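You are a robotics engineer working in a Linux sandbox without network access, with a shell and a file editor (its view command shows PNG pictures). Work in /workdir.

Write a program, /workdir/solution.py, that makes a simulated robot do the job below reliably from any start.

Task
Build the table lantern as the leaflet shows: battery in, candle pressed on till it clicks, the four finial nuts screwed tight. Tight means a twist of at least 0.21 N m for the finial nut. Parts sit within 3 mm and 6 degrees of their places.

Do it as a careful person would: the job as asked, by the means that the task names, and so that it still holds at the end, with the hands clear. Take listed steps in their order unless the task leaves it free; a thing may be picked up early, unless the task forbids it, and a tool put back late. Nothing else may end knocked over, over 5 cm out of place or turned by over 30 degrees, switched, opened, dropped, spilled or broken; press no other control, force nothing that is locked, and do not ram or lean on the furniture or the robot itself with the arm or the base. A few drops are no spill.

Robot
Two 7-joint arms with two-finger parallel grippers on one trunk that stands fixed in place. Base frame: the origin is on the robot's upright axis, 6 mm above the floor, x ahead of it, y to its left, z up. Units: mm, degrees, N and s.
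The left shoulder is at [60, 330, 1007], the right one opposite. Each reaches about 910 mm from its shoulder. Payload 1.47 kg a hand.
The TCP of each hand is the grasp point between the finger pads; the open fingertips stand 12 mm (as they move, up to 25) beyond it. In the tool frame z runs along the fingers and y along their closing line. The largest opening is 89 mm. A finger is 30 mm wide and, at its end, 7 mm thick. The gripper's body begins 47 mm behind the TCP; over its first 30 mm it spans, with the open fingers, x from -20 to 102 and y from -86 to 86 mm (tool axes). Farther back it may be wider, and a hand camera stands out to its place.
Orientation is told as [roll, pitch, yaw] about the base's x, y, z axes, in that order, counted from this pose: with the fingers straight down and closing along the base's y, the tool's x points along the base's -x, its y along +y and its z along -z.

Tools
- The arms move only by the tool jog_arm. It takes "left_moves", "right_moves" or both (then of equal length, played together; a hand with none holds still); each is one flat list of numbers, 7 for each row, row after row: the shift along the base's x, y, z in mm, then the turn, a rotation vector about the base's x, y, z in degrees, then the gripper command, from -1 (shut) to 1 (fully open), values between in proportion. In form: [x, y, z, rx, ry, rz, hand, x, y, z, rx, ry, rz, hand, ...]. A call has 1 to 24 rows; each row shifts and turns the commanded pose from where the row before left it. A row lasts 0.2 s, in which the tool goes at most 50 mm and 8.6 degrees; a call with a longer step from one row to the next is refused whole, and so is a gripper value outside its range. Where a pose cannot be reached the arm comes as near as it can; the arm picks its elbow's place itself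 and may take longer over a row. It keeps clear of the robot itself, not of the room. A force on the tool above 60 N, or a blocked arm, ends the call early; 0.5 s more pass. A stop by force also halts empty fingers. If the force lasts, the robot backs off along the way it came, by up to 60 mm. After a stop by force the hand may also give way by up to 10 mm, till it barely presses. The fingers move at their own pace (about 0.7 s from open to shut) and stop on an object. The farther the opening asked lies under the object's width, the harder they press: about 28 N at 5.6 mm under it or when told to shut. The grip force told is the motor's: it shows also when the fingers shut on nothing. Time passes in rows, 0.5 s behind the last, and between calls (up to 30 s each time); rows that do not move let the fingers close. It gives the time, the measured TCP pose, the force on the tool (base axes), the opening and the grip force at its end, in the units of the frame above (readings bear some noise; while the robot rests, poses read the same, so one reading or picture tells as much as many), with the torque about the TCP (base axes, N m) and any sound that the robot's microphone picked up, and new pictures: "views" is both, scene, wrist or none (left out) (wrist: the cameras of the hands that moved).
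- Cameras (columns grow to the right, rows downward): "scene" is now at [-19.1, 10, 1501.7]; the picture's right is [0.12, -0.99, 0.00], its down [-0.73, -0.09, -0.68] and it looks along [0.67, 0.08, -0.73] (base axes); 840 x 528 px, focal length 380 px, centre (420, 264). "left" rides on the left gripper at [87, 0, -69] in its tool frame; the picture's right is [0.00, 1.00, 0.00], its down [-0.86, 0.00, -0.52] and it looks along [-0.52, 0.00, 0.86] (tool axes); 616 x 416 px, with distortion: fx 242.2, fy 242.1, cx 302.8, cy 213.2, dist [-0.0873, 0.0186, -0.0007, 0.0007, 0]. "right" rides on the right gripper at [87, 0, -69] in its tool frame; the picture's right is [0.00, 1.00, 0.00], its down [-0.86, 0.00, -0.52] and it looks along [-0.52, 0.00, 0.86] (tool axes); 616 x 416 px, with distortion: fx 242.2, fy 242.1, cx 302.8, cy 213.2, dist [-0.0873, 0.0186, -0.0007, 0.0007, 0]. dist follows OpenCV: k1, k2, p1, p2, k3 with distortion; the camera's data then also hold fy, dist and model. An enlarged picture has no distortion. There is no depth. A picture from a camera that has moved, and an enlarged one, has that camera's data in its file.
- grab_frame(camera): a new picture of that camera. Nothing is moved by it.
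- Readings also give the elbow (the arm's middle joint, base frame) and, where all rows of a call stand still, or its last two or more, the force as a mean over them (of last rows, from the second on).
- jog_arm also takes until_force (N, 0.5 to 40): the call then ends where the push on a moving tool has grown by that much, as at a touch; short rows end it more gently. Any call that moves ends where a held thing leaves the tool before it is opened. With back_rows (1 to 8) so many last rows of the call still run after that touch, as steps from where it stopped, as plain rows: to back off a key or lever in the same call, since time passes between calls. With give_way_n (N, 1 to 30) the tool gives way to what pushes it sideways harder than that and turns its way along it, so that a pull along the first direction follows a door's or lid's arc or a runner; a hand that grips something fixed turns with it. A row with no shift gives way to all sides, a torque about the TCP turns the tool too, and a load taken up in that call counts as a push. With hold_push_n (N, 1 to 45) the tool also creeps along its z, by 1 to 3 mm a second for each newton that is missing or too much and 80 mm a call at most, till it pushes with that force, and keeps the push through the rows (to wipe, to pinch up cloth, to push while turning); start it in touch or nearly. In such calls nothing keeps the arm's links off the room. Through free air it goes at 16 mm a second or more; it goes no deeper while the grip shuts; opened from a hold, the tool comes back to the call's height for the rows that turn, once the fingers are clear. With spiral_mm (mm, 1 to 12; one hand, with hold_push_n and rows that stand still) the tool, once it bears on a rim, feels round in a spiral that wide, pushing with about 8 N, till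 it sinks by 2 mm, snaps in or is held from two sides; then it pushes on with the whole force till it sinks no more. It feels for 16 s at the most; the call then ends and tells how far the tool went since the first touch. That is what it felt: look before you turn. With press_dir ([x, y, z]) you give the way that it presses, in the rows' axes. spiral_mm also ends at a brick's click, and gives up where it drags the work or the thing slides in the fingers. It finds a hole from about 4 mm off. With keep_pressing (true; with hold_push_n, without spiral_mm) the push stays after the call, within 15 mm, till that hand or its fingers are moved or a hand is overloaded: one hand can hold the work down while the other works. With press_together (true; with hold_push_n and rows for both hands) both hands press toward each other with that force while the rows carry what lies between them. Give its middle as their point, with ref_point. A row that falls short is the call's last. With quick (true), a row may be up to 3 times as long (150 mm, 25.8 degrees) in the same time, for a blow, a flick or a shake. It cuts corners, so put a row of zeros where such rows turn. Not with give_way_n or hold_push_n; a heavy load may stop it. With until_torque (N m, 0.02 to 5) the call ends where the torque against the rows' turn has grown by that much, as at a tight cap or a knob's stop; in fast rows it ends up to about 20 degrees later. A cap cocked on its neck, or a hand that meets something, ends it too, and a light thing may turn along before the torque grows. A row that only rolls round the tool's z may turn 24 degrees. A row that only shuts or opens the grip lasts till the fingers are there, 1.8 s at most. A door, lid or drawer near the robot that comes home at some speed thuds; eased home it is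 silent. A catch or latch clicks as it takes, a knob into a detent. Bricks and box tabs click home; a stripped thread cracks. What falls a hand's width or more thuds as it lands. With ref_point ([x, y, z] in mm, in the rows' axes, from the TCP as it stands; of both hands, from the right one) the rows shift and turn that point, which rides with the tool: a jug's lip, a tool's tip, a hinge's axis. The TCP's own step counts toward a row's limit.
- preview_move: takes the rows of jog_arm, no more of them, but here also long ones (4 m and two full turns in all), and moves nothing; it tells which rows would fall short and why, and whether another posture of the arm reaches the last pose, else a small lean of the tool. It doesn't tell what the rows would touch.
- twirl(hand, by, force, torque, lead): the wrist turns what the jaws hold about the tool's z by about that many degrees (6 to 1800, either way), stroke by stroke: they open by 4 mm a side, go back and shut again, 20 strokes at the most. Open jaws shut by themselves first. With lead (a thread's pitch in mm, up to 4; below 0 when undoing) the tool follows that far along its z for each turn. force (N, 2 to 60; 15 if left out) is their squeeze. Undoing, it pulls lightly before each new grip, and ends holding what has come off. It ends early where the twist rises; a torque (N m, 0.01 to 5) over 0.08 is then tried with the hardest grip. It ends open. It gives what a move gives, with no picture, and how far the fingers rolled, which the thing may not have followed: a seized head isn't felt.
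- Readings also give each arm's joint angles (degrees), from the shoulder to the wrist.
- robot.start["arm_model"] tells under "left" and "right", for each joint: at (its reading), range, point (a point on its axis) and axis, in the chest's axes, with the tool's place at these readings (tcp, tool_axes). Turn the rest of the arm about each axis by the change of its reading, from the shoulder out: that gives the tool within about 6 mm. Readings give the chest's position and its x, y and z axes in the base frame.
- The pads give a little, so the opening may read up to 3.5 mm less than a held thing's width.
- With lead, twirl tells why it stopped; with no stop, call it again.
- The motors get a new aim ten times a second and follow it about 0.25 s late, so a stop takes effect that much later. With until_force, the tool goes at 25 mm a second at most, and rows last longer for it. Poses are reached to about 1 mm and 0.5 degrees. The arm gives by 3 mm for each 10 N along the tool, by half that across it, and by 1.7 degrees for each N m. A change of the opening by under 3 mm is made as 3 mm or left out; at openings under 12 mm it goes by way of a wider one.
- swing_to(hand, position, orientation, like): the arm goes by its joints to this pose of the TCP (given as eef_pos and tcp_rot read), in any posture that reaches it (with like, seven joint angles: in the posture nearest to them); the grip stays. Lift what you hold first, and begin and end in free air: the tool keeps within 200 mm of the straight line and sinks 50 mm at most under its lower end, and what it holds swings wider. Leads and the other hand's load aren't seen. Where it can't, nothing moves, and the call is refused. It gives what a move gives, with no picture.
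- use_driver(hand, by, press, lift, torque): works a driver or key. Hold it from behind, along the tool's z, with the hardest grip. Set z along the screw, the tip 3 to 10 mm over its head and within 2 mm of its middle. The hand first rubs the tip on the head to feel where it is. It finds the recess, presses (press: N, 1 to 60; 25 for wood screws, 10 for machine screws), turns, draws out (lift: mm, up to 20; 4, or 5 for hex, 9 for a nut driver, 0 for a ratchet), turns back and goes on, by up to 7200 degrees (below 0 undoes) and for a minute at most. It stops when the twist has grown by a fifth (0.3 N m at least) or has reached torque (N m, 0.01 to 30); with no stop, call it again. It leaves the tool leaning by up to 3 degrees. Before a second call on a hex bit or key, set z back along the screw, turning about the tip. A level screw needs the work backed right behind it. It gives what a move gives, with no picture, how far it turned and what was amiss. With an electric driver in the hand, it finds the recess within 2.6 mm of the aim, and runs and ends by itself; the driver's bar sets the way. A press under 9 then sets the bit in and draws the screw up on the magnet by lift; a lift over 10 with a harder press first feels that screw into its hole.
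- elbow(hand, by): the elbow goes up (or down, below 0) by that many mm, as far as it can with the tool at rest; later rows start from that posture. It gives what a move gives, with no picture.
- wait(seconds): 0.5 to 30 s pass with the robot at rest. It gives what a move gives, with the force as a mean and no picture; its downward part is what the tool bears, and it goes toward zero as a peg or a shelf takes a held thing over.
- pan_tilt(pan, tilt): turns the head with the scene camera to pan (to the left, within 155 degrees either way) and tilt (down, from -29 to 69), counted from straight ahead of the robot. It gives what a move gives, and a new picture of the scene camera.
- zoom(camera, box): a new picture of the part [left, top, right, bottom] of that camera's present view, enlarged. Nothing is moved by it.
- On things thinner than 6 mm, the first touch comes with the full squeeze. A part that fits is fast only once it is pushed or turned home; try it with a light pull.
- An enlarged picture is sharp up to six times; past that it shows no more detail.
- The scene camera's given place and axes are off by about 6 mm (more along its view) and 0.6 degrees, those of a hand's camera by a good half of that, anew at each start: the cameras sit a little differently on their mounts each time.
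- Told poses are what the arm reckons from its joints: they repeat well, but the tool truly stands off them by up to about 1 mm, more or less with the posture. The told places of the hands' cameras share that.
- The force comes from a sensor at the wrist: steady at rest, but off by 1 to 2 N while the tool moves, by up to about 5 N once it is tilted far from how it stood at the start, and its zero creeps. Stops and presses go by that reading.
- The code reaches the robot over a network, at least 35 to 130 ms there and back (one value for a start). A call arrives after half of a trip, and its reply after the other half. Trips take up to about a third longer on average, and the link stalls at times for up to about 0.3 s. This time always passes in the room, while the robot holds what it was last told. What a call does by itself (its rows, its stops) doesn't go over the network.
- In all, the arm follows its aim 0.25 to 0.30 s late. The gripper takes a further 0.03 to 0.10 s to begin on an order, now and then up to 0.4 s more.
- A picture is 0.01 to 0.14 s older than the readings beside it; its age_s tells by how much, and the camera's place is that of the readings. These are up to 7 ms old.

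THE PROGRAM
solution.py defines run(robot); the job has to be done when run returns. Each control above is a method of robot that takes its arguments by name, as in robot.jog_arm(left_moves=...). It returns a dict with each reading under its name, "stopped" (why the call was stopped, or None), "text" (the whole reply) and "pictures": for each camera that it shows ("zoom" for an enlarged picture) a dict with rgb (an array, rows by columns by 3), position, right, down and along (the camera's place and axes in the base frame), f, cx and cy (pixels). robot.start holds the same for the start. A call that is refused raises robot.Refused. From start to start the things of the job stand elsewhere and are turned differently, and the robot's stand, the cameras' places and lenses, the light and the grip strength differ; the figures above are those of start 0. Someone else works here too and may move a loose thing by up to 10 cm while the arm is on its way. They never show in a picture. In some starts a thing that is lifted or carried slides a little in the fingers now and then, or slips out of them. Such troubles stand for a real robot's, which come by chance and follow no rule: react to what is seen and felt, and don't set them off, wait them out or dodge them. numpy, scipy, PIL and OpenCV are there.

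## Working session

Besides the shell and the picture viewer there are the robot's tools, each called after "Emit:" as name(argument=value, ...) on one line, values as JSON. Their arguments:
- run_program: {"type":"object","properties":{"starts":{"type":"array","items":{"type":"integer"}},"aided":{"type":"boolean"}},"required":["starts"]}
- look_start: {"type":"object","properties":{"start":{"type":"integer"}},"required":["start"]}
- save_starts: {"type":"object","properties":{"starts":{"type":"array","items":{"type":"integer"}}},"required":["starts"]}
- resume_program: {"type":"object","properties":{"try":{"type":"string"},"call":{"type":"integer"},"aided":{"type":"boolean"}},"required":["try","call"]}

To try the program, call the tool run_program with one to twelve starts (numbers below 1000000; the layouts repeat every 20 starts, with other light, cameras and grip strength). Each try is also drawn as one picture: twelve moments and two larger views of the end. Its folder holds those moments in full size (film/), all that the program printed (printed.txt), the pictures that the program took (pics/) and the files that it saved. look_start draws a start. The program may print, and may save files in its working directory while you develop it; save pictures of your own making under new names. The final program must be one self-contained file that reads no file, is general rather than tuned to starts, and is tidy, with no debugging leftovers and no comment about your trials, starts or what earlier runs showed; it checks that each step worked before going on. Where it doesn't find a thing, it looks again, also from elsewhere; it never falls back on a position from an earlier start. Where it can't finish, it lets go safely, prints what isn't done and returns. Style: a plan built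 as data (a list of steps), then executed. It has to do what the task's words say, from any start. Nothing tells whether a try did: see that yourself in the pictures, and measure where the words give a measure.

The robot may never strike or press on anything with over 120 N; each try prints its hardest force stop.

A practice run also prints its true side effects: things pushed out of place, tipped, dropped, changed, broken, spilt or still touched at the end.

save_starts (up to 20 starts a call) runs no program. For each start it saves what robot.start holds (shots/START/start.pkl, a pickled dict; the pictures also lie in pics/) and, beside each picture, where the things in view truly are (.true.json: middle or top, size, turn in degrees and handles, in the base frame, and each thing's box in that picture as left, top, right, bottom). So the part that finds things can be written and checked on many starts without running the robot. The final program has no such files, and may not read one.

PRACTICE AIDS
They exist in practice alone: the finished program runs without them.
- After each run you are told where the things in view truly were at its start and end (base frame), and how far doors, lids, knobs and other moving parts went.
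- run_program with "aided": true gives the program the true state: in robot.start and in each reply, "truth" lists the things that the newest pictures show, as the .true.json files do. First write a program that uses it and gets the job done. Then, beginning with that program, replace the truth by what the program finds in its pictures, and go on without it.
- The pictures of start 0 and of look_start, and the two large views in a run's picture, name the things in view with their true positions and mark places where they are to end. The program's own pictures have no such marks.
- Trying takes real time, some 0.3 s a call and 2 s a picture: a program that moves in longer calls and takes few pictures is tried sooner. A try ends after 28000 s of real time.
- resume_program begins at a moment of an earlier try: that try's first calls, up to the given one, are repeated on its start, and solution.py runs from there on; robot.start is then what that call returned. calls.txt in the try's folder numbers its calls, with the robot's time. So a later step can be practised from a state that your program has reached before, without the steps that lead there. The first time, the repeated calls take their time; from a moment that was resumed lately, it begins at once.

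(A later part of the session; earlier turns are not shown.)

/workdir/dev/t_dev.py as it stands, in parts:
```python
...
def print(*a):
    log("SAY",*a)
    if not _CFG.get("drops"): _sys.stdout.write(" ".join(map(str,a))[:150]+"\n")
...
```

```bash
cd /workdir/dev; cat src/50_job.py
```

```text
# ---------------------------------------------------------------- what is known about the table

SEEN, CLEARLY_SEEN = 0.45, 0.6              # least support for a thing to count as seen
STANDING = (5, 5, 0.5, 0, 0, 5)             # spread of a thing that stands at a known height
SAG = (0.4, 0.4, 0.4, 0.05, 0.05, 0.05)     # spread of a hand's camera about its told pose
FAR_SAG = (0.8, 0.8, 0.8, 0, 0, 0)          # and of a camera that watches from afar
TABLE_SEARCH = upright(700, 0, 740)         # middle of the room in which the kit is first looked for
EDGE, WHOLE_EDGE = (Shape(4).line((0, -half, 0), (0, half, 0)) for half in (110, 400))


class Job:
    def __init__(self, robot):
        self.link = Link(robot)
        self.hands = [Hand(self.link, side) for side in ("left", "right")]
        self.head = Camera(self.link, "scene")
        self.watchers = [self.head]
        self.table, self.lantern, self.stores, self.origins = None, None, {}, {}
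        self.loose, self.lost, self.seated = [], [], []
        self.busy, self.way = None, None

    def things(self, but=None):
        return [thing for thing in (self.table, self.lantern, *self.stores.values(), *self.loose) if thing not in (None, but)]

    def pieces(self):
        """The things with the lantern taken apart, so that each is of one colour."""
        seated = [Body(kind.shape, self.lantern.pose @ seat) for kind, seat in self.seated]
        return [*self.things(self.lantern), Body(BASE, self.lantern.pose), *seated]

    def vacant(self, places):
        return np.min([thing.gaps(np.add(places, 3 * UP)) for thing in self.things()], axis=0) > 1

    def lose(self, part):
        self.loose.remove(part)
        self.lost.append(part)

    def hands_for(self, place):
        return sorted(self.hands, key=lambda hand: norm(place - hand.shoulder))

    def use(self, hand):
        """Makes this the working hand, with the other one out of its way."""
        if self.busy is not hand:
            self.rest()
        self.busy = hand
        return hand

    def rest(self):
        if self.busy:
            self.busy.cross(self.busy.parking, self.things())
            self.busy.park()
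            self.busy.grip(OPEN)
            self.busy = None

    def turn_head(self, pan):
        self.head.note(self.link("pan_tilt", pan=pan, tilt=48)["pictures"]["scene"])

    def look(self, camera, points, margin=8.0):
        screens = [hand.body(with_camera=hand is not camera.hand) for hand in self.hands if hand in (camera.hand, self.busy)]
        return camera.view(points, screens, margin)

    def views(self, points, margin=12.0):
        """Pictures of the points from the working hand, the head and the parked hands."""
        self.link("wait", seconds=0.5)
        near = [self.look(self.busy.camera, points, margin)] if self.busy else []
        far = [self.look(camera, points, margin + 15) for camera in self.watchers if camera is self.head or camera.hand is not self.busy]
        for view in far:
            view.sag.expect(FAR_SAG)
        return near + far

    def look_from(self, hand, target, distance, yaw, lean):
        """Brings the hand's camera to look at the target from this distance."""
        focus = carry(hand.camera.seat, (0, 0, distance))
        self.use(hand).travel(hand.eased(shift(*target) @ pointing(yaw, lean) @ shift(*-focus), focus), self.things())
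        self.link("wait", seconds=0.5)


def patch(middle, depth, width):
    """The corners of a level rectangle about this pose."""
    return carry(middle, [(depth / 2 * i, width / 2 * j, 0) for i, j in CORNERS])


def discover(job, shape, name):
    """Finds a large thing anywhere on the table with the head camera."""
    for pan, swing in ((0, 30), (15, 90), (-15, 180)):
        if pan:
            job.turn_head(pan)
        middle = TABLE_SEARCH if job.table is None else upright(*TABLE_SEARCH[:2, 3], job.table.place[2])
        view = job.look(job.head, patch(middle, 500, 1160))
        poses = [middle @ turn(z=yaw) for yaw in range(-swing, swing + 1, 6)]
        for _, pose in search([view], shape, poses, (240, 540), 6, keep=3):
            body = Body(shape, pose)
            if track([job.look(job.head, body.corners, 20)], body, [], 12, 6, (5, 5, 2, 0, 0, 5)) > SEEN:
                return body
    raise Setback(f"the {name} was not found")


def survey(job):
    """Finds the base, the tray, the rack and the table's near edge."""
    for hand in job.hands:
        hand.park()
    job.turn_head(0)
    job.lantern = base = discover(job, BASE, "base")
    hand = job.use(job.hands[0])
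    from_head = job.look(job.head, base.corners, 20)
    hand.travel(shift(*(base.place + (-200, 60, 330))) @ pointing(-20, 45), [])
    job.look_from(hand, base.place + 60 * UP, 400, hand.outward(base.place), 50)
    from_hand = job.look(hand.camera, base.corners, 40)
    before = base.pose
    if track([from_hand], base, [], 45, 4, (9, 9, 15, 0, 0, 5), rises=(-20, -10, 0, 10, 20)) < SEEN:
        raise Setback("the hand's camera does not see the base")
    job.head.mount.pose = inv(from_head.told) @ shift(*base.place - before[:3, 3]) @ from_head.pose
    fit([from_hand, from_head], [base.expect((3, 3, 3, 0, 0, 2))], cameras=[job.head])
    job.table = Body(TABLE, find_edge(job, hand))
    job.rest()
    for store, shape in (("tray", TRAY), ("rack", RACK)):
        job.stores[store] = discover(job, stocked(store, shape), store)


def find_edge(job, hand):
    """The table's near edge: the first long line on the way from the base to the robot."""
    for back in (270, 340):
        edge = shift(*job.lantern.place * (1, 0.5, 1) - (back, 0, 0))
        job.look_from(hand, edge[:3, 3], 400, 0, 10)
        view = job.look(hand.camera, patch(edge, 220, 240))
        lines = search([view], EDGE, [edge @ turn(z=yaw) for yaw in range(-12, 13)], (100, 0.5), 2, keep=8)
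        lines = [pose for score, pose in lines if score > 0.6]
        if lines:
            return max(lines, key=lambda pose: pose[0, 3])
    raise Setback("the table's edge was not found")


def relocate(job, body, name):
    """Brings the pose of the lantern, the tray or the rack up to date, wherever it has gone."""
    before, trials = upright(*body.place[:2], job.table.place[2], yaw_of(body.pose)), []
    for reach, swing in ((12, 6), (36, 18), (130, 45)):
        body.pose = before
        trials.append((track(job.views(body.corners, reach), body, job.things(), reach, swing, STANDING), body.pose))
        agreed = len(trials) > 1 and norm(step_between(trials[-2][1], body.pose)) < 3
        if trials[-1][0] > (SEEN if agreed else CLEARLY_SEEN):
            break
    share, body.pose = max(trials, key=lambda trial: trial[0])
    if share < SEEN:
        body.pose = before
        raise Setback(f"the {name} was not found")


# ---------------------------------------------------------------- drawing the base within reach

TRAIL = 0.0042      # degrees by which the base swings round for each mm of pull and mm of lever


def choose_workplace(job):
    """Near the table's edge, between the arms, clear of the tray and with room for a hand beside the rack."""
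    places = []
    for y in range(-60, 101, 5):
        x = max(carry(job.table.pose, (0, y + side - job.table.place[1], 0))[0] for side in (-75, 75)) + 80
        pose = upright(max(x, 560), y, job.table.place[2])
        room = Body(BASE, pose).gap(job.stores.values(), 30) + Body(BASE, pose).gap([job.stores["rack"]], 75) / 3
        stretch = 1 + max(x - 575, 0) / 4
        places.append((room - stretch * (y - 10) ** 2 / 180, pose))
    return max(places, key=lambda place: place[0])[1]


def rod_grasp(job, rod, pull):
    """A hand and a pose from which to pinch this rod and pull it, so low down that the base does not tip."""
    options = []
    for hand, yaw, lean in itertools.product(job.hands, range(-45, 46, 15), (62, 68)):
        pose = shift(*rod) @ pointing(yaw, lean) @ shift(z=-10)
        back = carry(turn(z=yaw), (-55, 0, 15))
        stations = [shift(*offset) @ pose for offset in (0 * back, back, pull, pull + back)]
        if all(hand.reaches(station) for station in stations):
            room = min(hand.body(station, 35).gap(job.things(job.lantern), 25) for station in stations)
            room = min(room, hand.body(pose, 35).gap([job.lantern], 25) + 15)
            options.append((room + 6 * (hand is job.busy) - abs(yaw) / 15 - lean / 6, room, hand, pose, back))
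    _, room, hand, pose, back = max(options, key=lambda option: option[0], default=(0, 0, None, None, None))
    if room < 5:
        raise Setback("no hand can get at the base")
    return job.use(hand), pose, back


def draw_base(job):
    """Walks the base to the workplace, pulling its two near rods in turn."""
    lantern, workplace, height = job.lantern, choose_workplace(job), 70
    for _ in range(24):
        relocate(job, lantern, "base")
        square = upright(*lantern.place, wrap(yaw_of(lantern.pose), 90))
        near = [(-ROD, ROD, height), (-ROD, -ROD, height)]
        rods = carry(square, near)
        lags = (carry(workplace, near) - rods) * (1, 1, 0)
        first, second = np.argsort(-norm(lags, axis=1))
        if norm(lags[first]) < 9:
            lantern.pose = square
            job.rest()
            return
        pull = lags[first] * min(1, 1 - (norm(lags[second]) - 36) / norm(lags[first]))
        hand, pose, back = rod_grasp(job, rods[first], pull)
        hand.grip(35)
        if norm(hand.pose[:3, 3] - pose[:3, 3]) < 160 and hand.pose[0, 3] < pose[0, 3] - 20:
            hand.follow([shift(*back) @ pose], 25)
        else:
            hand.travel(shift(*back) @ pose, job.things())
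        if hand.follow([pose], 12, until_force=5):
            height = min(height + 4, 82)
        else:
            hand.grip(0)
            if 3 < hand.opening < 9:
                hand.move(pull, 10)
                swing = TRAIL * np.cross(rods[first] - lantern.place, pull)[2]
                lantern.pose = shift(*rods[first] + pull) @ turn(z=swing) @ shift(*-rods[first]) @ lantern.pose
            hand.grip(35)
        hand.move(back, 20)
    raise Setback("the base does not come to the workplace")


def calibrate(job):
    """Learns how the three cameras sit on their mounts from several views of the base, the tray and the rack."""
    lantern, views = job.lantern, []
    for hand, (store, whole) in zip(job.hands, job.stores.items()):
        job.look_from(hand, whole.place + 30 * UP, 380, hand.outward(whole.place), 25)
        of_store, of_base = job.look(hand.camera, whole.corners, 20), []
        for roll, lean, distance in ((-100, 8, 290), (100, 8, 290), (0, 8, 290), (0, 60, 330)):
            job.look_from(hand, lantern.place + 70 * UP, distance, hand.outward(lantern.place) + roll, lean)
            of_base += [job.look(hand.camera, points) for points in (lantern.corners, lantern.corners[::2])]
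            of_base[-1].sag = of_base[-2].sag.expect(SAG)
        fit(of_base, [lantern.expect((4, 4, 4, 0, 0, 2))], job.things(), slack=6, cameras=[hand.camera])
        if support(of_base, lantern) < SEEN:
            hand.camera.mount.pose = np.eye(4)
            raise Setback("the base is not where it was")
        whole.pose = upright(*whole.place[:2], lantern.place[2], yaw_of(whole.pose))
        if track([of_store], whole, [lantern], 16, 2, STANDING) < SEEN:
            raise Setback(f"the {store} is not where it was")
        of_store.sag.expect(SAG)
        views += [*of_base, of_store]
    job.rest()
    bodies = [lantern, *job.stores.values()]
    job.watchers = [job.head] + [hand.camera.parked() for hand in job.hands]
    for camera in job.watchers:
        from_afar = [job.look(camera, body.corners, 15) for body in bodies]
        fit(from_afar, [body.hold_fixed() for body in bodies], slack=8 if camera is job.head else 4, cameras=[camera])
        views += from_afar
    cameras = job.watchers + [hand.camera for hand in job.hands]
    fit(views, [body.expect((2, 2, 1, 0, 0, 1)) for body in bodies], slack=2, cameras=cameras)
    edge = Body(WHOLE_EDGE, shift(z=lantern.place[2] - job.table.place[2]) @ job.table.pose, (4, 0, 0, 0, 0, 0.7))
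    fit([job.look(camera, edge.corners, 15) for camera in job.watchers], [edge], slack=6)
    job.table.pose = edge.pose
    job.stores["tray"].shape, job.stores["rack"].shape = TRAY, RACK
    job.origins = {name: store.place for name, store in job.stores.items()}
    job.loose = [Part(kind, job.stores[kind.store].pose @ home) for kind in KINDS for home in kind.homes]
```

```bash
cd /workdir/dev; cat > lint.py <<'E'
import ast,builtins,symtable,re
src=open('../solution.py').read()
top=symtable.symtable(src,'s','exec')
defined={s.get_name() for s in top.get_symbols() if s.is_assigned() or s.is_imported() or s.is_namespace()}
used=set()
def walk(t):
    for s in t.get_symbols():
        if s.is_referenced() and (s.is_global() or t is top):
            used.add(s.get_name())
            if s.get_name() not in defined and not hasattr(builtins,s.get_name()): print('undefined',s.get_name(),'in',t.get_name())
        if t.get_type()=='function' and s.is_local() and not s.is_referenced() and not s.is_parameter() and s.get_name()!='_' and not any(s.get_name() in [x.get_name() for x in c.get_symbols()] for c in t.get_children()): print('unused local',s.get_name(),'in',t.get_name())
    for c in t.get_children(): walk(c)
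walk(top)
print('unused globals',defined-used)
tree=ast.parse(src)
attrs={n.attr for n in ast.walk(tree) if isinstance(n,ast.Attribute) and isinstance(n.ctx,ast.Load)}
for c in ast.walk(tree):
    if isinstance(c,ast.ClassDef):
        for f in c.body:
            if isinstance(f,ast.FunctionDef) and f.name not in attrs and not f.name.startswith('__'): print('unused method',c.name,f.name)
print('longest line',max(map(len,src.split('\n'))))
E
python3 lint.py; grep -n "log(\|open(\|#" ../solution.py | cut -c1-170 | head -70
```

```text
unused local rise in include
unused local y in panel_shape
unused local zs in faces
unused local sides in faces
unused local ends in faces
unused local ys in search
unused local grip in jog
unused local pivot in rise
unused local pivot in cross
unused local restings in suspects
unused local ys in makeshift_ways
unused local rays in makeshift_ways
unused local tips in plan_take
unused local lean in plan_rest
unused local starts in __init__
unused local rays in __init__
unused local starts in rearings
unused local rays in rearings
unused local swings in sight_hold
unused globals {'run'}
longest line 140
23:# ---------------------------------------------------------------- poses (4 x 4, mm and degrees)
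117:# ---------------------------------------------------------------- shapes: edges to look for, solids that hide them
299:# ---------------------------------------------------------------- the kit
301:ROD = 52.0          # the rods stand this far from the base's middle lines
302:PLATE = 10.0        # thickness of the tray and of the rack
366:    fold: int           # how many turns about its upright axis leave it as it was (0: it is round)
367:    store: str          # "tray" or "rack"
368:    homes: list         # where the kit keeps it in that store
369:    seats: list         # where it belongs on the base
370:    gates: tuple        # heights over the seat at which it enters what guides it
371:    width: float        # between the pads
372:    play: float         # how much wider the fingers come and go
373:    tips: float         # height of the fingertips that hold it
374:    shoulder: float     # height up to which the pads bear on it
375:    leans: tuple        # leans of the tool with which it may be seated
376:    grips: tuple = ((0, 0, 0),)     # offsets of the grips
377:    fall: float = 0     # how far it may slide down by itself where the hand cannot follow
379:    likenesses: tuple = ()          # turns after which it has nearly the same outline
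482:    balked = ()     # directions in which it would not be pushed from where it is
508:# ---------------------------------------------------------------- seeing: edge search and edge fit
511:TINTS = np.array([[1, 1, 1], [1.5, 0, -1.5], [-1, 2, -1]]).T / 3    # brightness, red against blue, green against both
524:        self.tones = np.log(self.rgb + 30)
809:# ---------------------------------------------------------------- the robot: hands and cameras
811:MARGIN = 8.0        # mm of stretch that an arm always keeps in hand
814:TRUNK = 220.0       # the wrists stay at least this far ahead
890:        self.failures = []      # poses at which this hand has had no luck
1127:# ---------------------------------------------------------------- what is known about the table
1129:SEEN, CLEARLY_SEEN = 0.45, 0.6              # least support for a thing to count as seen
1130:STANDING = (5, 5, 0.5, 0, 0, 5)             # spread of a thing that stands at a known height
1131:SAG = (0.4, 0.4, 0.4, 0.05, 0.05, 0.05)     # spread of a hand's camera about its told pose
1132:FAR_SAG = (0.8, 0.8, 0.8, 0, 0, 0)          # and of a camera that watches from afar
1133:TABLE_SEARCH = upright(700, 0, 740)         # middle of the room in which the kit is first looked for
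1272:# ---------------------------------------------------------------- drawing the base within reach
1274:TRAIL = 0.0042      # degrees by which the base swings round for each mm of pull and mm of lever
1376:# ---------------------------------------------------------------- finding parts that have been moved or dropped
1378:ROOM = np.array([400.0, 400.0, 260.0])      # the table is searched in rooms of this size
1379:FARTHEST = 870.0                            # and no farther ahead than this
1513:# ---------------------------------------------------------------- choosing a grip
1515:BRINK = 14.0        # a board that lies over the table's edge keeps its middle this far inside
1699:# ---------------------------------------------------------------- pushing a part to where it can be gripped
1702:PINCH = 3.0         # N, about what makes the rack slide
1703:DRIFT = 35.0        # a store that has slid this far is not pushed against any more
1704:STANCES = ((90, 0), (-90, 0), (0, 44), (180, 44), (0, 0), (180, 0))     # roll against the push, and opening
1705:SLANTS = [(0, 0), (0, 15), (0, 35), (20, 0), (-20, 0), (20, 20), (-20, 20), (35, 0), (-35, 0), (0, 55)]   # sideways, outward
1743:    keen: bool      # the fingers lead with their square sides, at their lowest edge
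1871:                        first.length, first.side = 30, 0        # it may tip off the ribs, so it is looked at again soon
1926:# ---------------------------------------------------------------- taking, carrying and putting down
1928:LOOPS = (1.0, 1.5, 2.0, 2.5, 3.0)   # radii with which a blocked part feels for its way
2112:# ---------------------------------------------------------------- seating and fastening
2114:TIGHT = 0.21        # N m
2115:SNUG = 0.27         # N m, the twist aimed at
2116:FIRM = 48.0         # N, enough for any push fit
2117:SEATED = 2.0        # mm
2275:# ---------------------------------------------------------------- the plan
```

```bash
cd /workdir/dev; cat src/55_find.py src/60_take.py | grep -v "^ *log("
```

```text
# ---------------------------------------------------------------- finding parts that have been moved or dropped

ROOM = np.array([400.0, 400.0, 260.0])      # the table is searched in rooms of this size
FARTHEST = 870.0                            # and no farther ahead than this
AREAS = [(x, y, 0) for x in (110, 310) for y in (500, 250, 0, -250, -500)]


def floor_under(things, places):
    """The height of what a part at each of the places would rest on; 0 beside the table."""
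    floors = np.zeros(len(places))
    for thing in things:
        spots = carry(inv(thing.pose), places)[:, :2]
        for low, high in thing.shape.boxes:
            if (high - low)[:2].min() > 100:
                over = ((spots > low[:2]) & (spots < high[:2])).all(1)
                floors[over] = np.maximum(floors[over], thing.place[2] + high[2])
    return floors


def bed_down(job, part):
    """Takes the errors of sight out of a fallen part's pose: what is nearly level is level, and it rests on its floor."""
    pose = max((part.pose @ spin for spin in part.kind.symmetries), key=lambda pose: round(pose[2, 2], 1))
    axis = max([*pose[:3, :3].T, *-pose[:3, :3].T], key=lambda axis: axis[2])
    if not part.kind.fold and abs(pose[2, 2]) < 0.997:
        pose = pose @ turn(z=heading(pose[2, :2]))
        axis = pose[:3, 0]
    if norm(axis[:2]) * norm(np.ptp(part.shape.corners, axis=0)) < 3.5:
        pose = shift(*part.middle) @ turn(*np.degrees(np.cross(axis, UP))) @ shift(*-part.middle) @ pose
    skin = carry(pose, part.shape.skin)
    lifts = floor_under(job.things(part), skin) - skin[:, 2]
    part.pose = shift(z=max(lifts[np.abs(lifts) < 3], default=0)) @ pose


def leaning_places(job, part, views):
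    """Bodies at which the views may show a board that has come to lean on another one of its kind."""
    poses = [other.straightened @ shift(y=side * foot) @ turn(x=side * np.degrees((foot - top) / part.kind.height))
             for other in job.loose if other.kind is part.kind and other.stands
             for side, foot, top in itertools.product((-1, 1), (12, 16, 20, 24, 28), (5, 0, -5))]
    matches = search(views, part.shape, poses, (4, 24), 2, job.things(), keep=3) if poses else []
    return [pose for _, pose in matches]


def suspects(job, part, views, area):
    """Lists of poses, one for each place at which the views may show the part."""
    kind, shape, reach = part.kind, part.shape, norm(np.ptp(part.shape.corners, axis=0)) / 2 + 20
    if kind.store == "rack":
        restings = [turn(z=yaw_of(job.stores["rack"].pose) + 90) @ turn(x=lean) for lean in (-7, 0, 7)]
    else:
        restings = [np.eye(4)] + [kind.lying(yaw) for yaw in range(0, 360, 20) if kind.topples and not kind.fold]
    poses = [shift(*area + floor * UP) @ pose for floor in (0, PLATE) for pose in restings]
    places = [Body(shape, pose) for _, pose in search(views[-2:], shape, poses, 144, 4, keep=2, admit=job.vacant)]
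    corner = np.minimum(area - ROOM * (0.5, 0.5, 0), (FARTHEST - ROOM[0], np.inf, np.inf))
    for place in distinct(shape, fill_room(views, shape, corner, ROOM, 4, breed=False), reach - 10, 6) + places + [part]:
        poses = fill_room(views, shape, place.middle - reach, np.full(3, 2 * reach), reach / 40, breed=True)
        poses = [place.pose] + [body.pose for body in distinct(shape, poses, 2.5, 6)]
        yield poses + [pose @ likeness for pose in poses[:3] for likeness in kind.likenesses]
    if kind.store == "rack":
        yield from ([pose] for pose in leaning_places(job, part, views))


def unexplained(job, views, body):
    """Whether the body rests on the known things, and is neither in the place of one nor a mere pattern on one."""
    inside = 0.8 * carry(body.pose, body.shape.skin) + 0.2 * body.middle
    strangeness = np.array([view.strangeness(inside) for view in views])
    return (body.gap(job.things(), 8) < 8 and job.vacant(inside).mean() > 0.4
            and np.nansum(strangeness) > 0.22 * np.isfinite(strangeness).sum())


def search_area(job, part, area):
    """Looks for the part about this place, from afar and from above; tells whether it is there."""
    points = np.r_[patch(shift(*area), 300, 300), patch(shift(*area + 60 * UP), 300, 300)]
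    hand = job.hands_for(area)[0]
    job.rest()
    views = job.views(points, 0)
    for roll, lean in ((-70, 10), (0, 25)):
        job.look_from(hand, area + 20 * UP, 380, hand.outward(area) + roll * np.sign(hand.shoulder[1]), lean)
        views.append(job.look(hand.camera, points, 0))
    for view in views:
        view.compare(job.pieces())
    finds = []
    for poses in suspects(job, part, views, area):
        trial = Body(part.shape, poses[0])
        share = fit_best(views, trial, poses, job.things(), part.kind.tumbled, 3)
        if share > SEEN + 0.03 and unexplained(job, views, trial):
            finds.append((share, trial, poses))
    for _, trial, poses in sorted(finds, key=lambda find: -find[0]):
        poses += [trial.pose @ likeness for likeness in (np.eye(4), *part.kind.likenesses)]
        closer = job.views(trial.corners) + views[-2:-1]
        if fit_best(closer, trial, poses, job.things(), part.kind.tumbled, 3) > CLEARLY_SEEN and unexplained(job, views, trial):
            part.pose = trial.pose
            return True
    return False


def hunt(job, part):
    """Searches the table for a lost part, beginning where it was last."""
    last = np.r_[part.middle[:2], job.table.place[2]]
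    areas = sorted(carry(job.table.pose, AREAS), key=lambda area: norm(area - last))
    if not any(search_area(job, part, area) for area in [last, *areas, last]):
        raise Impasse(f"the {part.kind.name} is nowhere to be found")
    bed_down(job, part)
    job.lost.remove(part)
    job.loose.append(part)


def take_stock(job):
    """Looks where the lantern, the tray and the rack now stand, and finds what is lost."""
    job.rest()
    relocate(job, job.lantern, "lantern")
    for name, store in job.stores.items():
        before, riders = store.pose, [part for part in job.loose if store.gaps([part.place])[0] < 9]
        relocate(job, store, name)
        if store.shape.apart(before, store.pose) < 1.8:
            store.pose = before
        for part in riders:
            part.pose = store.pose @ inv(before) @ part.pose
    for part in list(job.lost):
        hunt(job, part)


def sight_loose(job, part):
    """Looks closely at a waiting part; it counts as lost if it is not about where it was."""
    before, views = part.pose, job.views(part.corners)
    leans = (-12, -8, -4, 0, 4, 8, 12) if part.stands and part.kind.store == "rack" else (0,)
    fit_best(views, part, [part.straightened @ turn(x=lean) for lean in leans], job.things(), part.freedom, 2)
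    if track(views, part, job.things(), 8, part.swing, part.freedom) < SEEN + 0.05:
        part.pose = before
        job.lose(part)
        raise Setback(f"the {part.kind.name} is not where it was")
    if part.kind is BATTERY:
        nubs = [Body(NUB, pose) for pose in (part.pose, part.pose @ BATTERY.inverted)]
        right, wrong = (support(views[:1], nub) if len(views[0].visible(nub)) else 0.3 for nub in nubs)
        if wrong > right:
            part.pose = nubs[1].pose
            raise Setback("the battery lies the other way round")
# ---------------------------------------------------------------- choosing a grip

BRINK = 14.0        # a board that lies over the table's edge keeps its middle this far inside


@dataclass
class Way:
    """How a part is handled: by which hand, its pose in the tool frame, and how it is turned when taken and when put."""
    part: Part
    hand: Hand
    hold: np.ndarray
    take: np.ndarray = None
    put: np.ndarray = None
    fall: float = 0.0
    placed: bool = False

    @property
    def width(self):
        return self.part.kind.width_along(self.hold[1, :3])

    @property
    def gape(self):
        return self.width + self.part.kind.play


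def hold_for(kind, grip, lean):
    """The part's pose in the tool frame, from where the fingertips' lowest corner has to be."""
    sin, cos, span = np.sin(np.radians(lean)), np.cos(np.radians(lean)), kind.shoulder - kind.tips
    corner = max((span / 2 - 16 * sin) * sin / cos - 16 * cos, -0.22 * span * cos / max(sin, 1e-6)), 0, kind.tips
    return inv(shift(*grip) @ shift(*corner) @ pointing(0, lean) @ shift(16, 0, -fingertips(kind.width)))


def usual_ways(job, part, leans):
    return [Way(part, hand, hold_for(part.kind, grip, lean))
            for hand in job.hands_for(part.place) for grip in part.kind.grips for lean in leans]


def makeshift_ways(job, part, pose):
    """Ways to take a part that lies anyhow: from every side, as deep as the things around it allow. The best come first."""
    kind, options = part.kind, []
    things = [thing for thing in job.things(part) if Body(kind.shape, pose).gap([thing], 50) < 50]
    for (take, facing, spots, bite), lean in itertools.product(kind.faces, range(0, 360, 15)):
        frame, width = facing @ turn(y=lean), kind.width_along(facing[:3, 1])
        tool = pose @ take @ frame
        if tilt_of(tool @ DOWN) > TILT_LIMIT:
            continue
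        xs, _, zs = carry(inv(frame), spots).T
        sides = np.linspace(xs.min() - 8, xs.max() + 8, 9 if lean else 27)
        covered = np.abs(xs - sides[:, None]) < 14.5
        firsts = np.where(covered, zs, np.inf).min(1)
        ys = np.linspace(width / 2 + 2.5, (width + kind.play) / 2 + 7, 4)
        starts = [(side + x, y, first - 25) for side, first in zip(sides, firsts) for x in range(-16, 17, 4) for y in (*ys, *-ys)]
        starts, rays = carry(tool, starts), np.tile(tool[:3, 2], (len(starts), 1))
        rooms = np.min([thing.hits(starts, rays, 1.4) for thing in things], axis=0).reshape(len(sides), -1).min(1) - 25
        for (side, under, first, room), depth in itertools.product(zip(sides, covered, firsts, rooms), (20, 12)):
            if depth < 20 and room < depth + 3:
                continue
            tips = min(first + min(room, depth), zs[under].max() + 8)
            held = under & (zs < tips - bite)
            span = np.hypot(np.ptp(xs[held]), np.ptp(zs[held])) if held.any() else 0
            if span >= 6:
                ease = min(span, 20) + 2 * min(tips - first, 10) - (tilt_of(tool @ DOWN) / 18) ** 2 - (tilt_of(frame @ DOWN) / 35) ** 2
                options.append((ease, take, inv(frame @ shift(side, 0, tips - fingertips(width)))))
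    options.sort(key=lambda option: -option[0])
    return [Way(part, hand, hold, take) for _, take, hold in options for hand in job.hands_for(pose[:3, 3])]


def approach(tool):
    """From where the hand comes to this pose: a finger that has to get under a part comes along its own axis."""
    return tool @ shift(z=-40 * (abs(tool[2, 1]) > 0.15))


def merit(job, way, pose, rise=12.0):
    """How well the hand can hold the part at this pose and rise from there; None where it cannot."""
    hand, things = way.hand, job.things(way.part)
    tool = pose @ inv(way.hold)
    top, near = shift(z=rise) @ tool, approach(tool)
    if not all(map(hand.reaches, (tool, top, near))) or hand.body(tool, way.gape).gap(things, 2) < 1.2:
        return None
    if hand.body(tool, way.width).gap([part for part in job.loose if part is not way.part], 2) < 2:
        return None
    room = hand.body(shift(z=8) @ near, way.gape).gap(things, 10)
    passage = (hand.body(shift(z=height) @ near, way.gape) for height in (0, 30, 70, 120))
    if room < 4 or hand.forearm(tool).gap(things, 5) < 5 or any(body.gap([*things, Body(way.part.shape, pose)], 1) < 1 for body in passage):
        return None
    return 3 * room + min(hand.slack(tool), hand.slack(top), 25) - abs(hand.roll(tool)) / 10


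def best_of(options):
    """The option of the highest merit among (merit, option) pairs, or None."""
    return max((pair for pair in options if pair[0] is not None), key=lambda pair: pair[0], default=(None, None))[1]


def plan_take(job, way, pose):
    """Tells whether the part can be taken at this pose. Boards sit loosely in their slots, so the hand may tip them a little."""
    kind = way.part.kind
    for tips in ((0,), (-3, 3)) if kind.store == "rack" else ((0,),):
        takes = [spin @ turn(x=tip) for spin in kind.symmetries for tip in tips]
        way.take = best_of((merit(job, way, pose @ take), take) for take in takes)
        if way.take is not None:
            return True
    return False


def plan_put(job, way, seat):
    """Tells whether the part can be led to the seat, or so near it that it slides home by itself."""
    kind = way.part.kind
    for fall in np.arange(0, kind.fall + 1, 5):
        lowest, rise = job.lantern.pose @ seat @ shift(z=fall), kind.gates[0] + 6 - fall
        put = best_of((merit(job, way, lowest @ spin, rise), spin) for spin in kind.turns)
        if put is not None:
            way.put, way.fall = put, fall + 3 * (fall > 0)
            return True
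    return False


def direct_way(job, part, pose, seat):
    """A way to take the part at this pose and to seat it in the same grip, or None."""
    ways = usual_ways(job, part, part.kind.leans)
    return next((way for way in ways if plan_take(job, way, pose) and plan_put(job, way, seat)), None)


def any_ways(job, part, pose):
    """All ways in which the part can be taken at this pose."""
    yield from (way for way in usual_ways(job, part, (0, 10, 20, 30, 45)) if plan_take(job, way, pose))
    yield from (way for way in makeshift_ways(job, part, pose) if merit(job, way, pose @ way.take) is not None)


def free_spots(job, part, standing):
    """Poses in easy reach at which the part would stand or lie freely, the nearest first.

    Boards stand in the rack, or lie over the table's edge, where their faces can be gripped."""
    kind, things, table = part.kind, job.things(part), job.table.pose
    spots = [job.stores[kind.store].pose @ home for home in kind.homes if standing]
    if kind.store == "rack":
        spots += [table @ shift(BRINK, y) @ kind.lying(yaw) for y in range(-540, 541, 60) for yaw in (45, 135) if not standing]
    else:
        restings = [np.eye(4)] if standing else [kind.lying(yaw) for yaw in range(0, 360, 90) if kind.topples]
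        for x, y, resting in itertools.product(range(30, 260, 20), range(-300, 401, 20), restings):
            spot = table @ shift(x, y)
            floors = floor_under(things, patch(spot, *np.ptp(carry(resting, kind.shape.corners)[:, :2], axis=0) + 20))
            if np.ptp(floors) < 1 and abs(floors[0] - spot[2, 3]) < PLATE + 2 and x > 0.7 * kind.height:
                spots.append(shift(z=floors[0] - spot[2, 3]) @ spot @ resting)
    free = []
    for spot in sorted(spots, key=lambda spot: norm(spot[:3, 3] - part.place)):
        if (max(hand.slack(shift(*spot[:3, 3] + 40 * UP) @ DOWN) for hand in job.hands) > 3 * MARGIN
                and all(norm(step_between(spot, other)) > 35 for other in free)
                and Body(kind.shape, shift(z=7 if kind.store == "tray" else 17) @ spot).gap(things, 7) > 6):
            free.append(spot)
    return free


def plan_rest(job, way, spots, seat):
    """The first of the spots at which the part can be put down and taken anew for its seat, and its pose as it is let go.

    Squat parts may be let go leaning, since they right themselves. Spots that lead nowhere are struck from the list."""
    part, kind = way.part, way.part.kind
    leans = (0, 25, -25) if kind in (BATTERY, NUT) and spots and tilt_of(spots[0]) < 1 and tilt_of(way.hold @ DOWN) > 50 else (0,)
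    fingers = way.hand.body(inv(way.hold), way.gape)
    fingers = carry(fingers.pose, fingers.shape.skin[fingers.shape.skin[:, 2] > -20])
    for lean, spot in itertools.product(leans, spots[:]):
        poses = [spot @ spin @ shift(z=kind.width / 2 * np.sin(np.radians(abs(lean)))) @ turn(y=lean) for spin in kind.turns]
        floor = Body(kind.shape, spot).corners[:, 2].min()
        pose = best_of((merit(job, way, pose), pose) for pose in poses if (fingers @ pose[2, :3]).min() + pose[2, 3] > floor + 1)
        if pose is not None:
            if seat is None or direct_way(job, part, spot, seat) or tilt_of(spot) > 1 and relay_way(job, part, spot, seat, (True,)):
                return spot, pose
            spots[:] = [other for other in spots if other is not spot]
    return None


def relay_way(job, part, pose, seat, stances=(True, False)):
    """A way to take the part at this pose and to put it down, standing or else lying, where it can be gripped better."""
    for standing in stances:
        spots = free_spots(job, part, standing)
        for way in any_ways(job, part, pose):
            if plan_rest(job, way, spots, seat):
                return way
    return None


def choose_way(job, parts, seat):
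    ways = (plan(job, part, part.straightened, seat) for plan in (direct_way, relay_way) for part in parts)
    return next(filter(None, ways), None)
```

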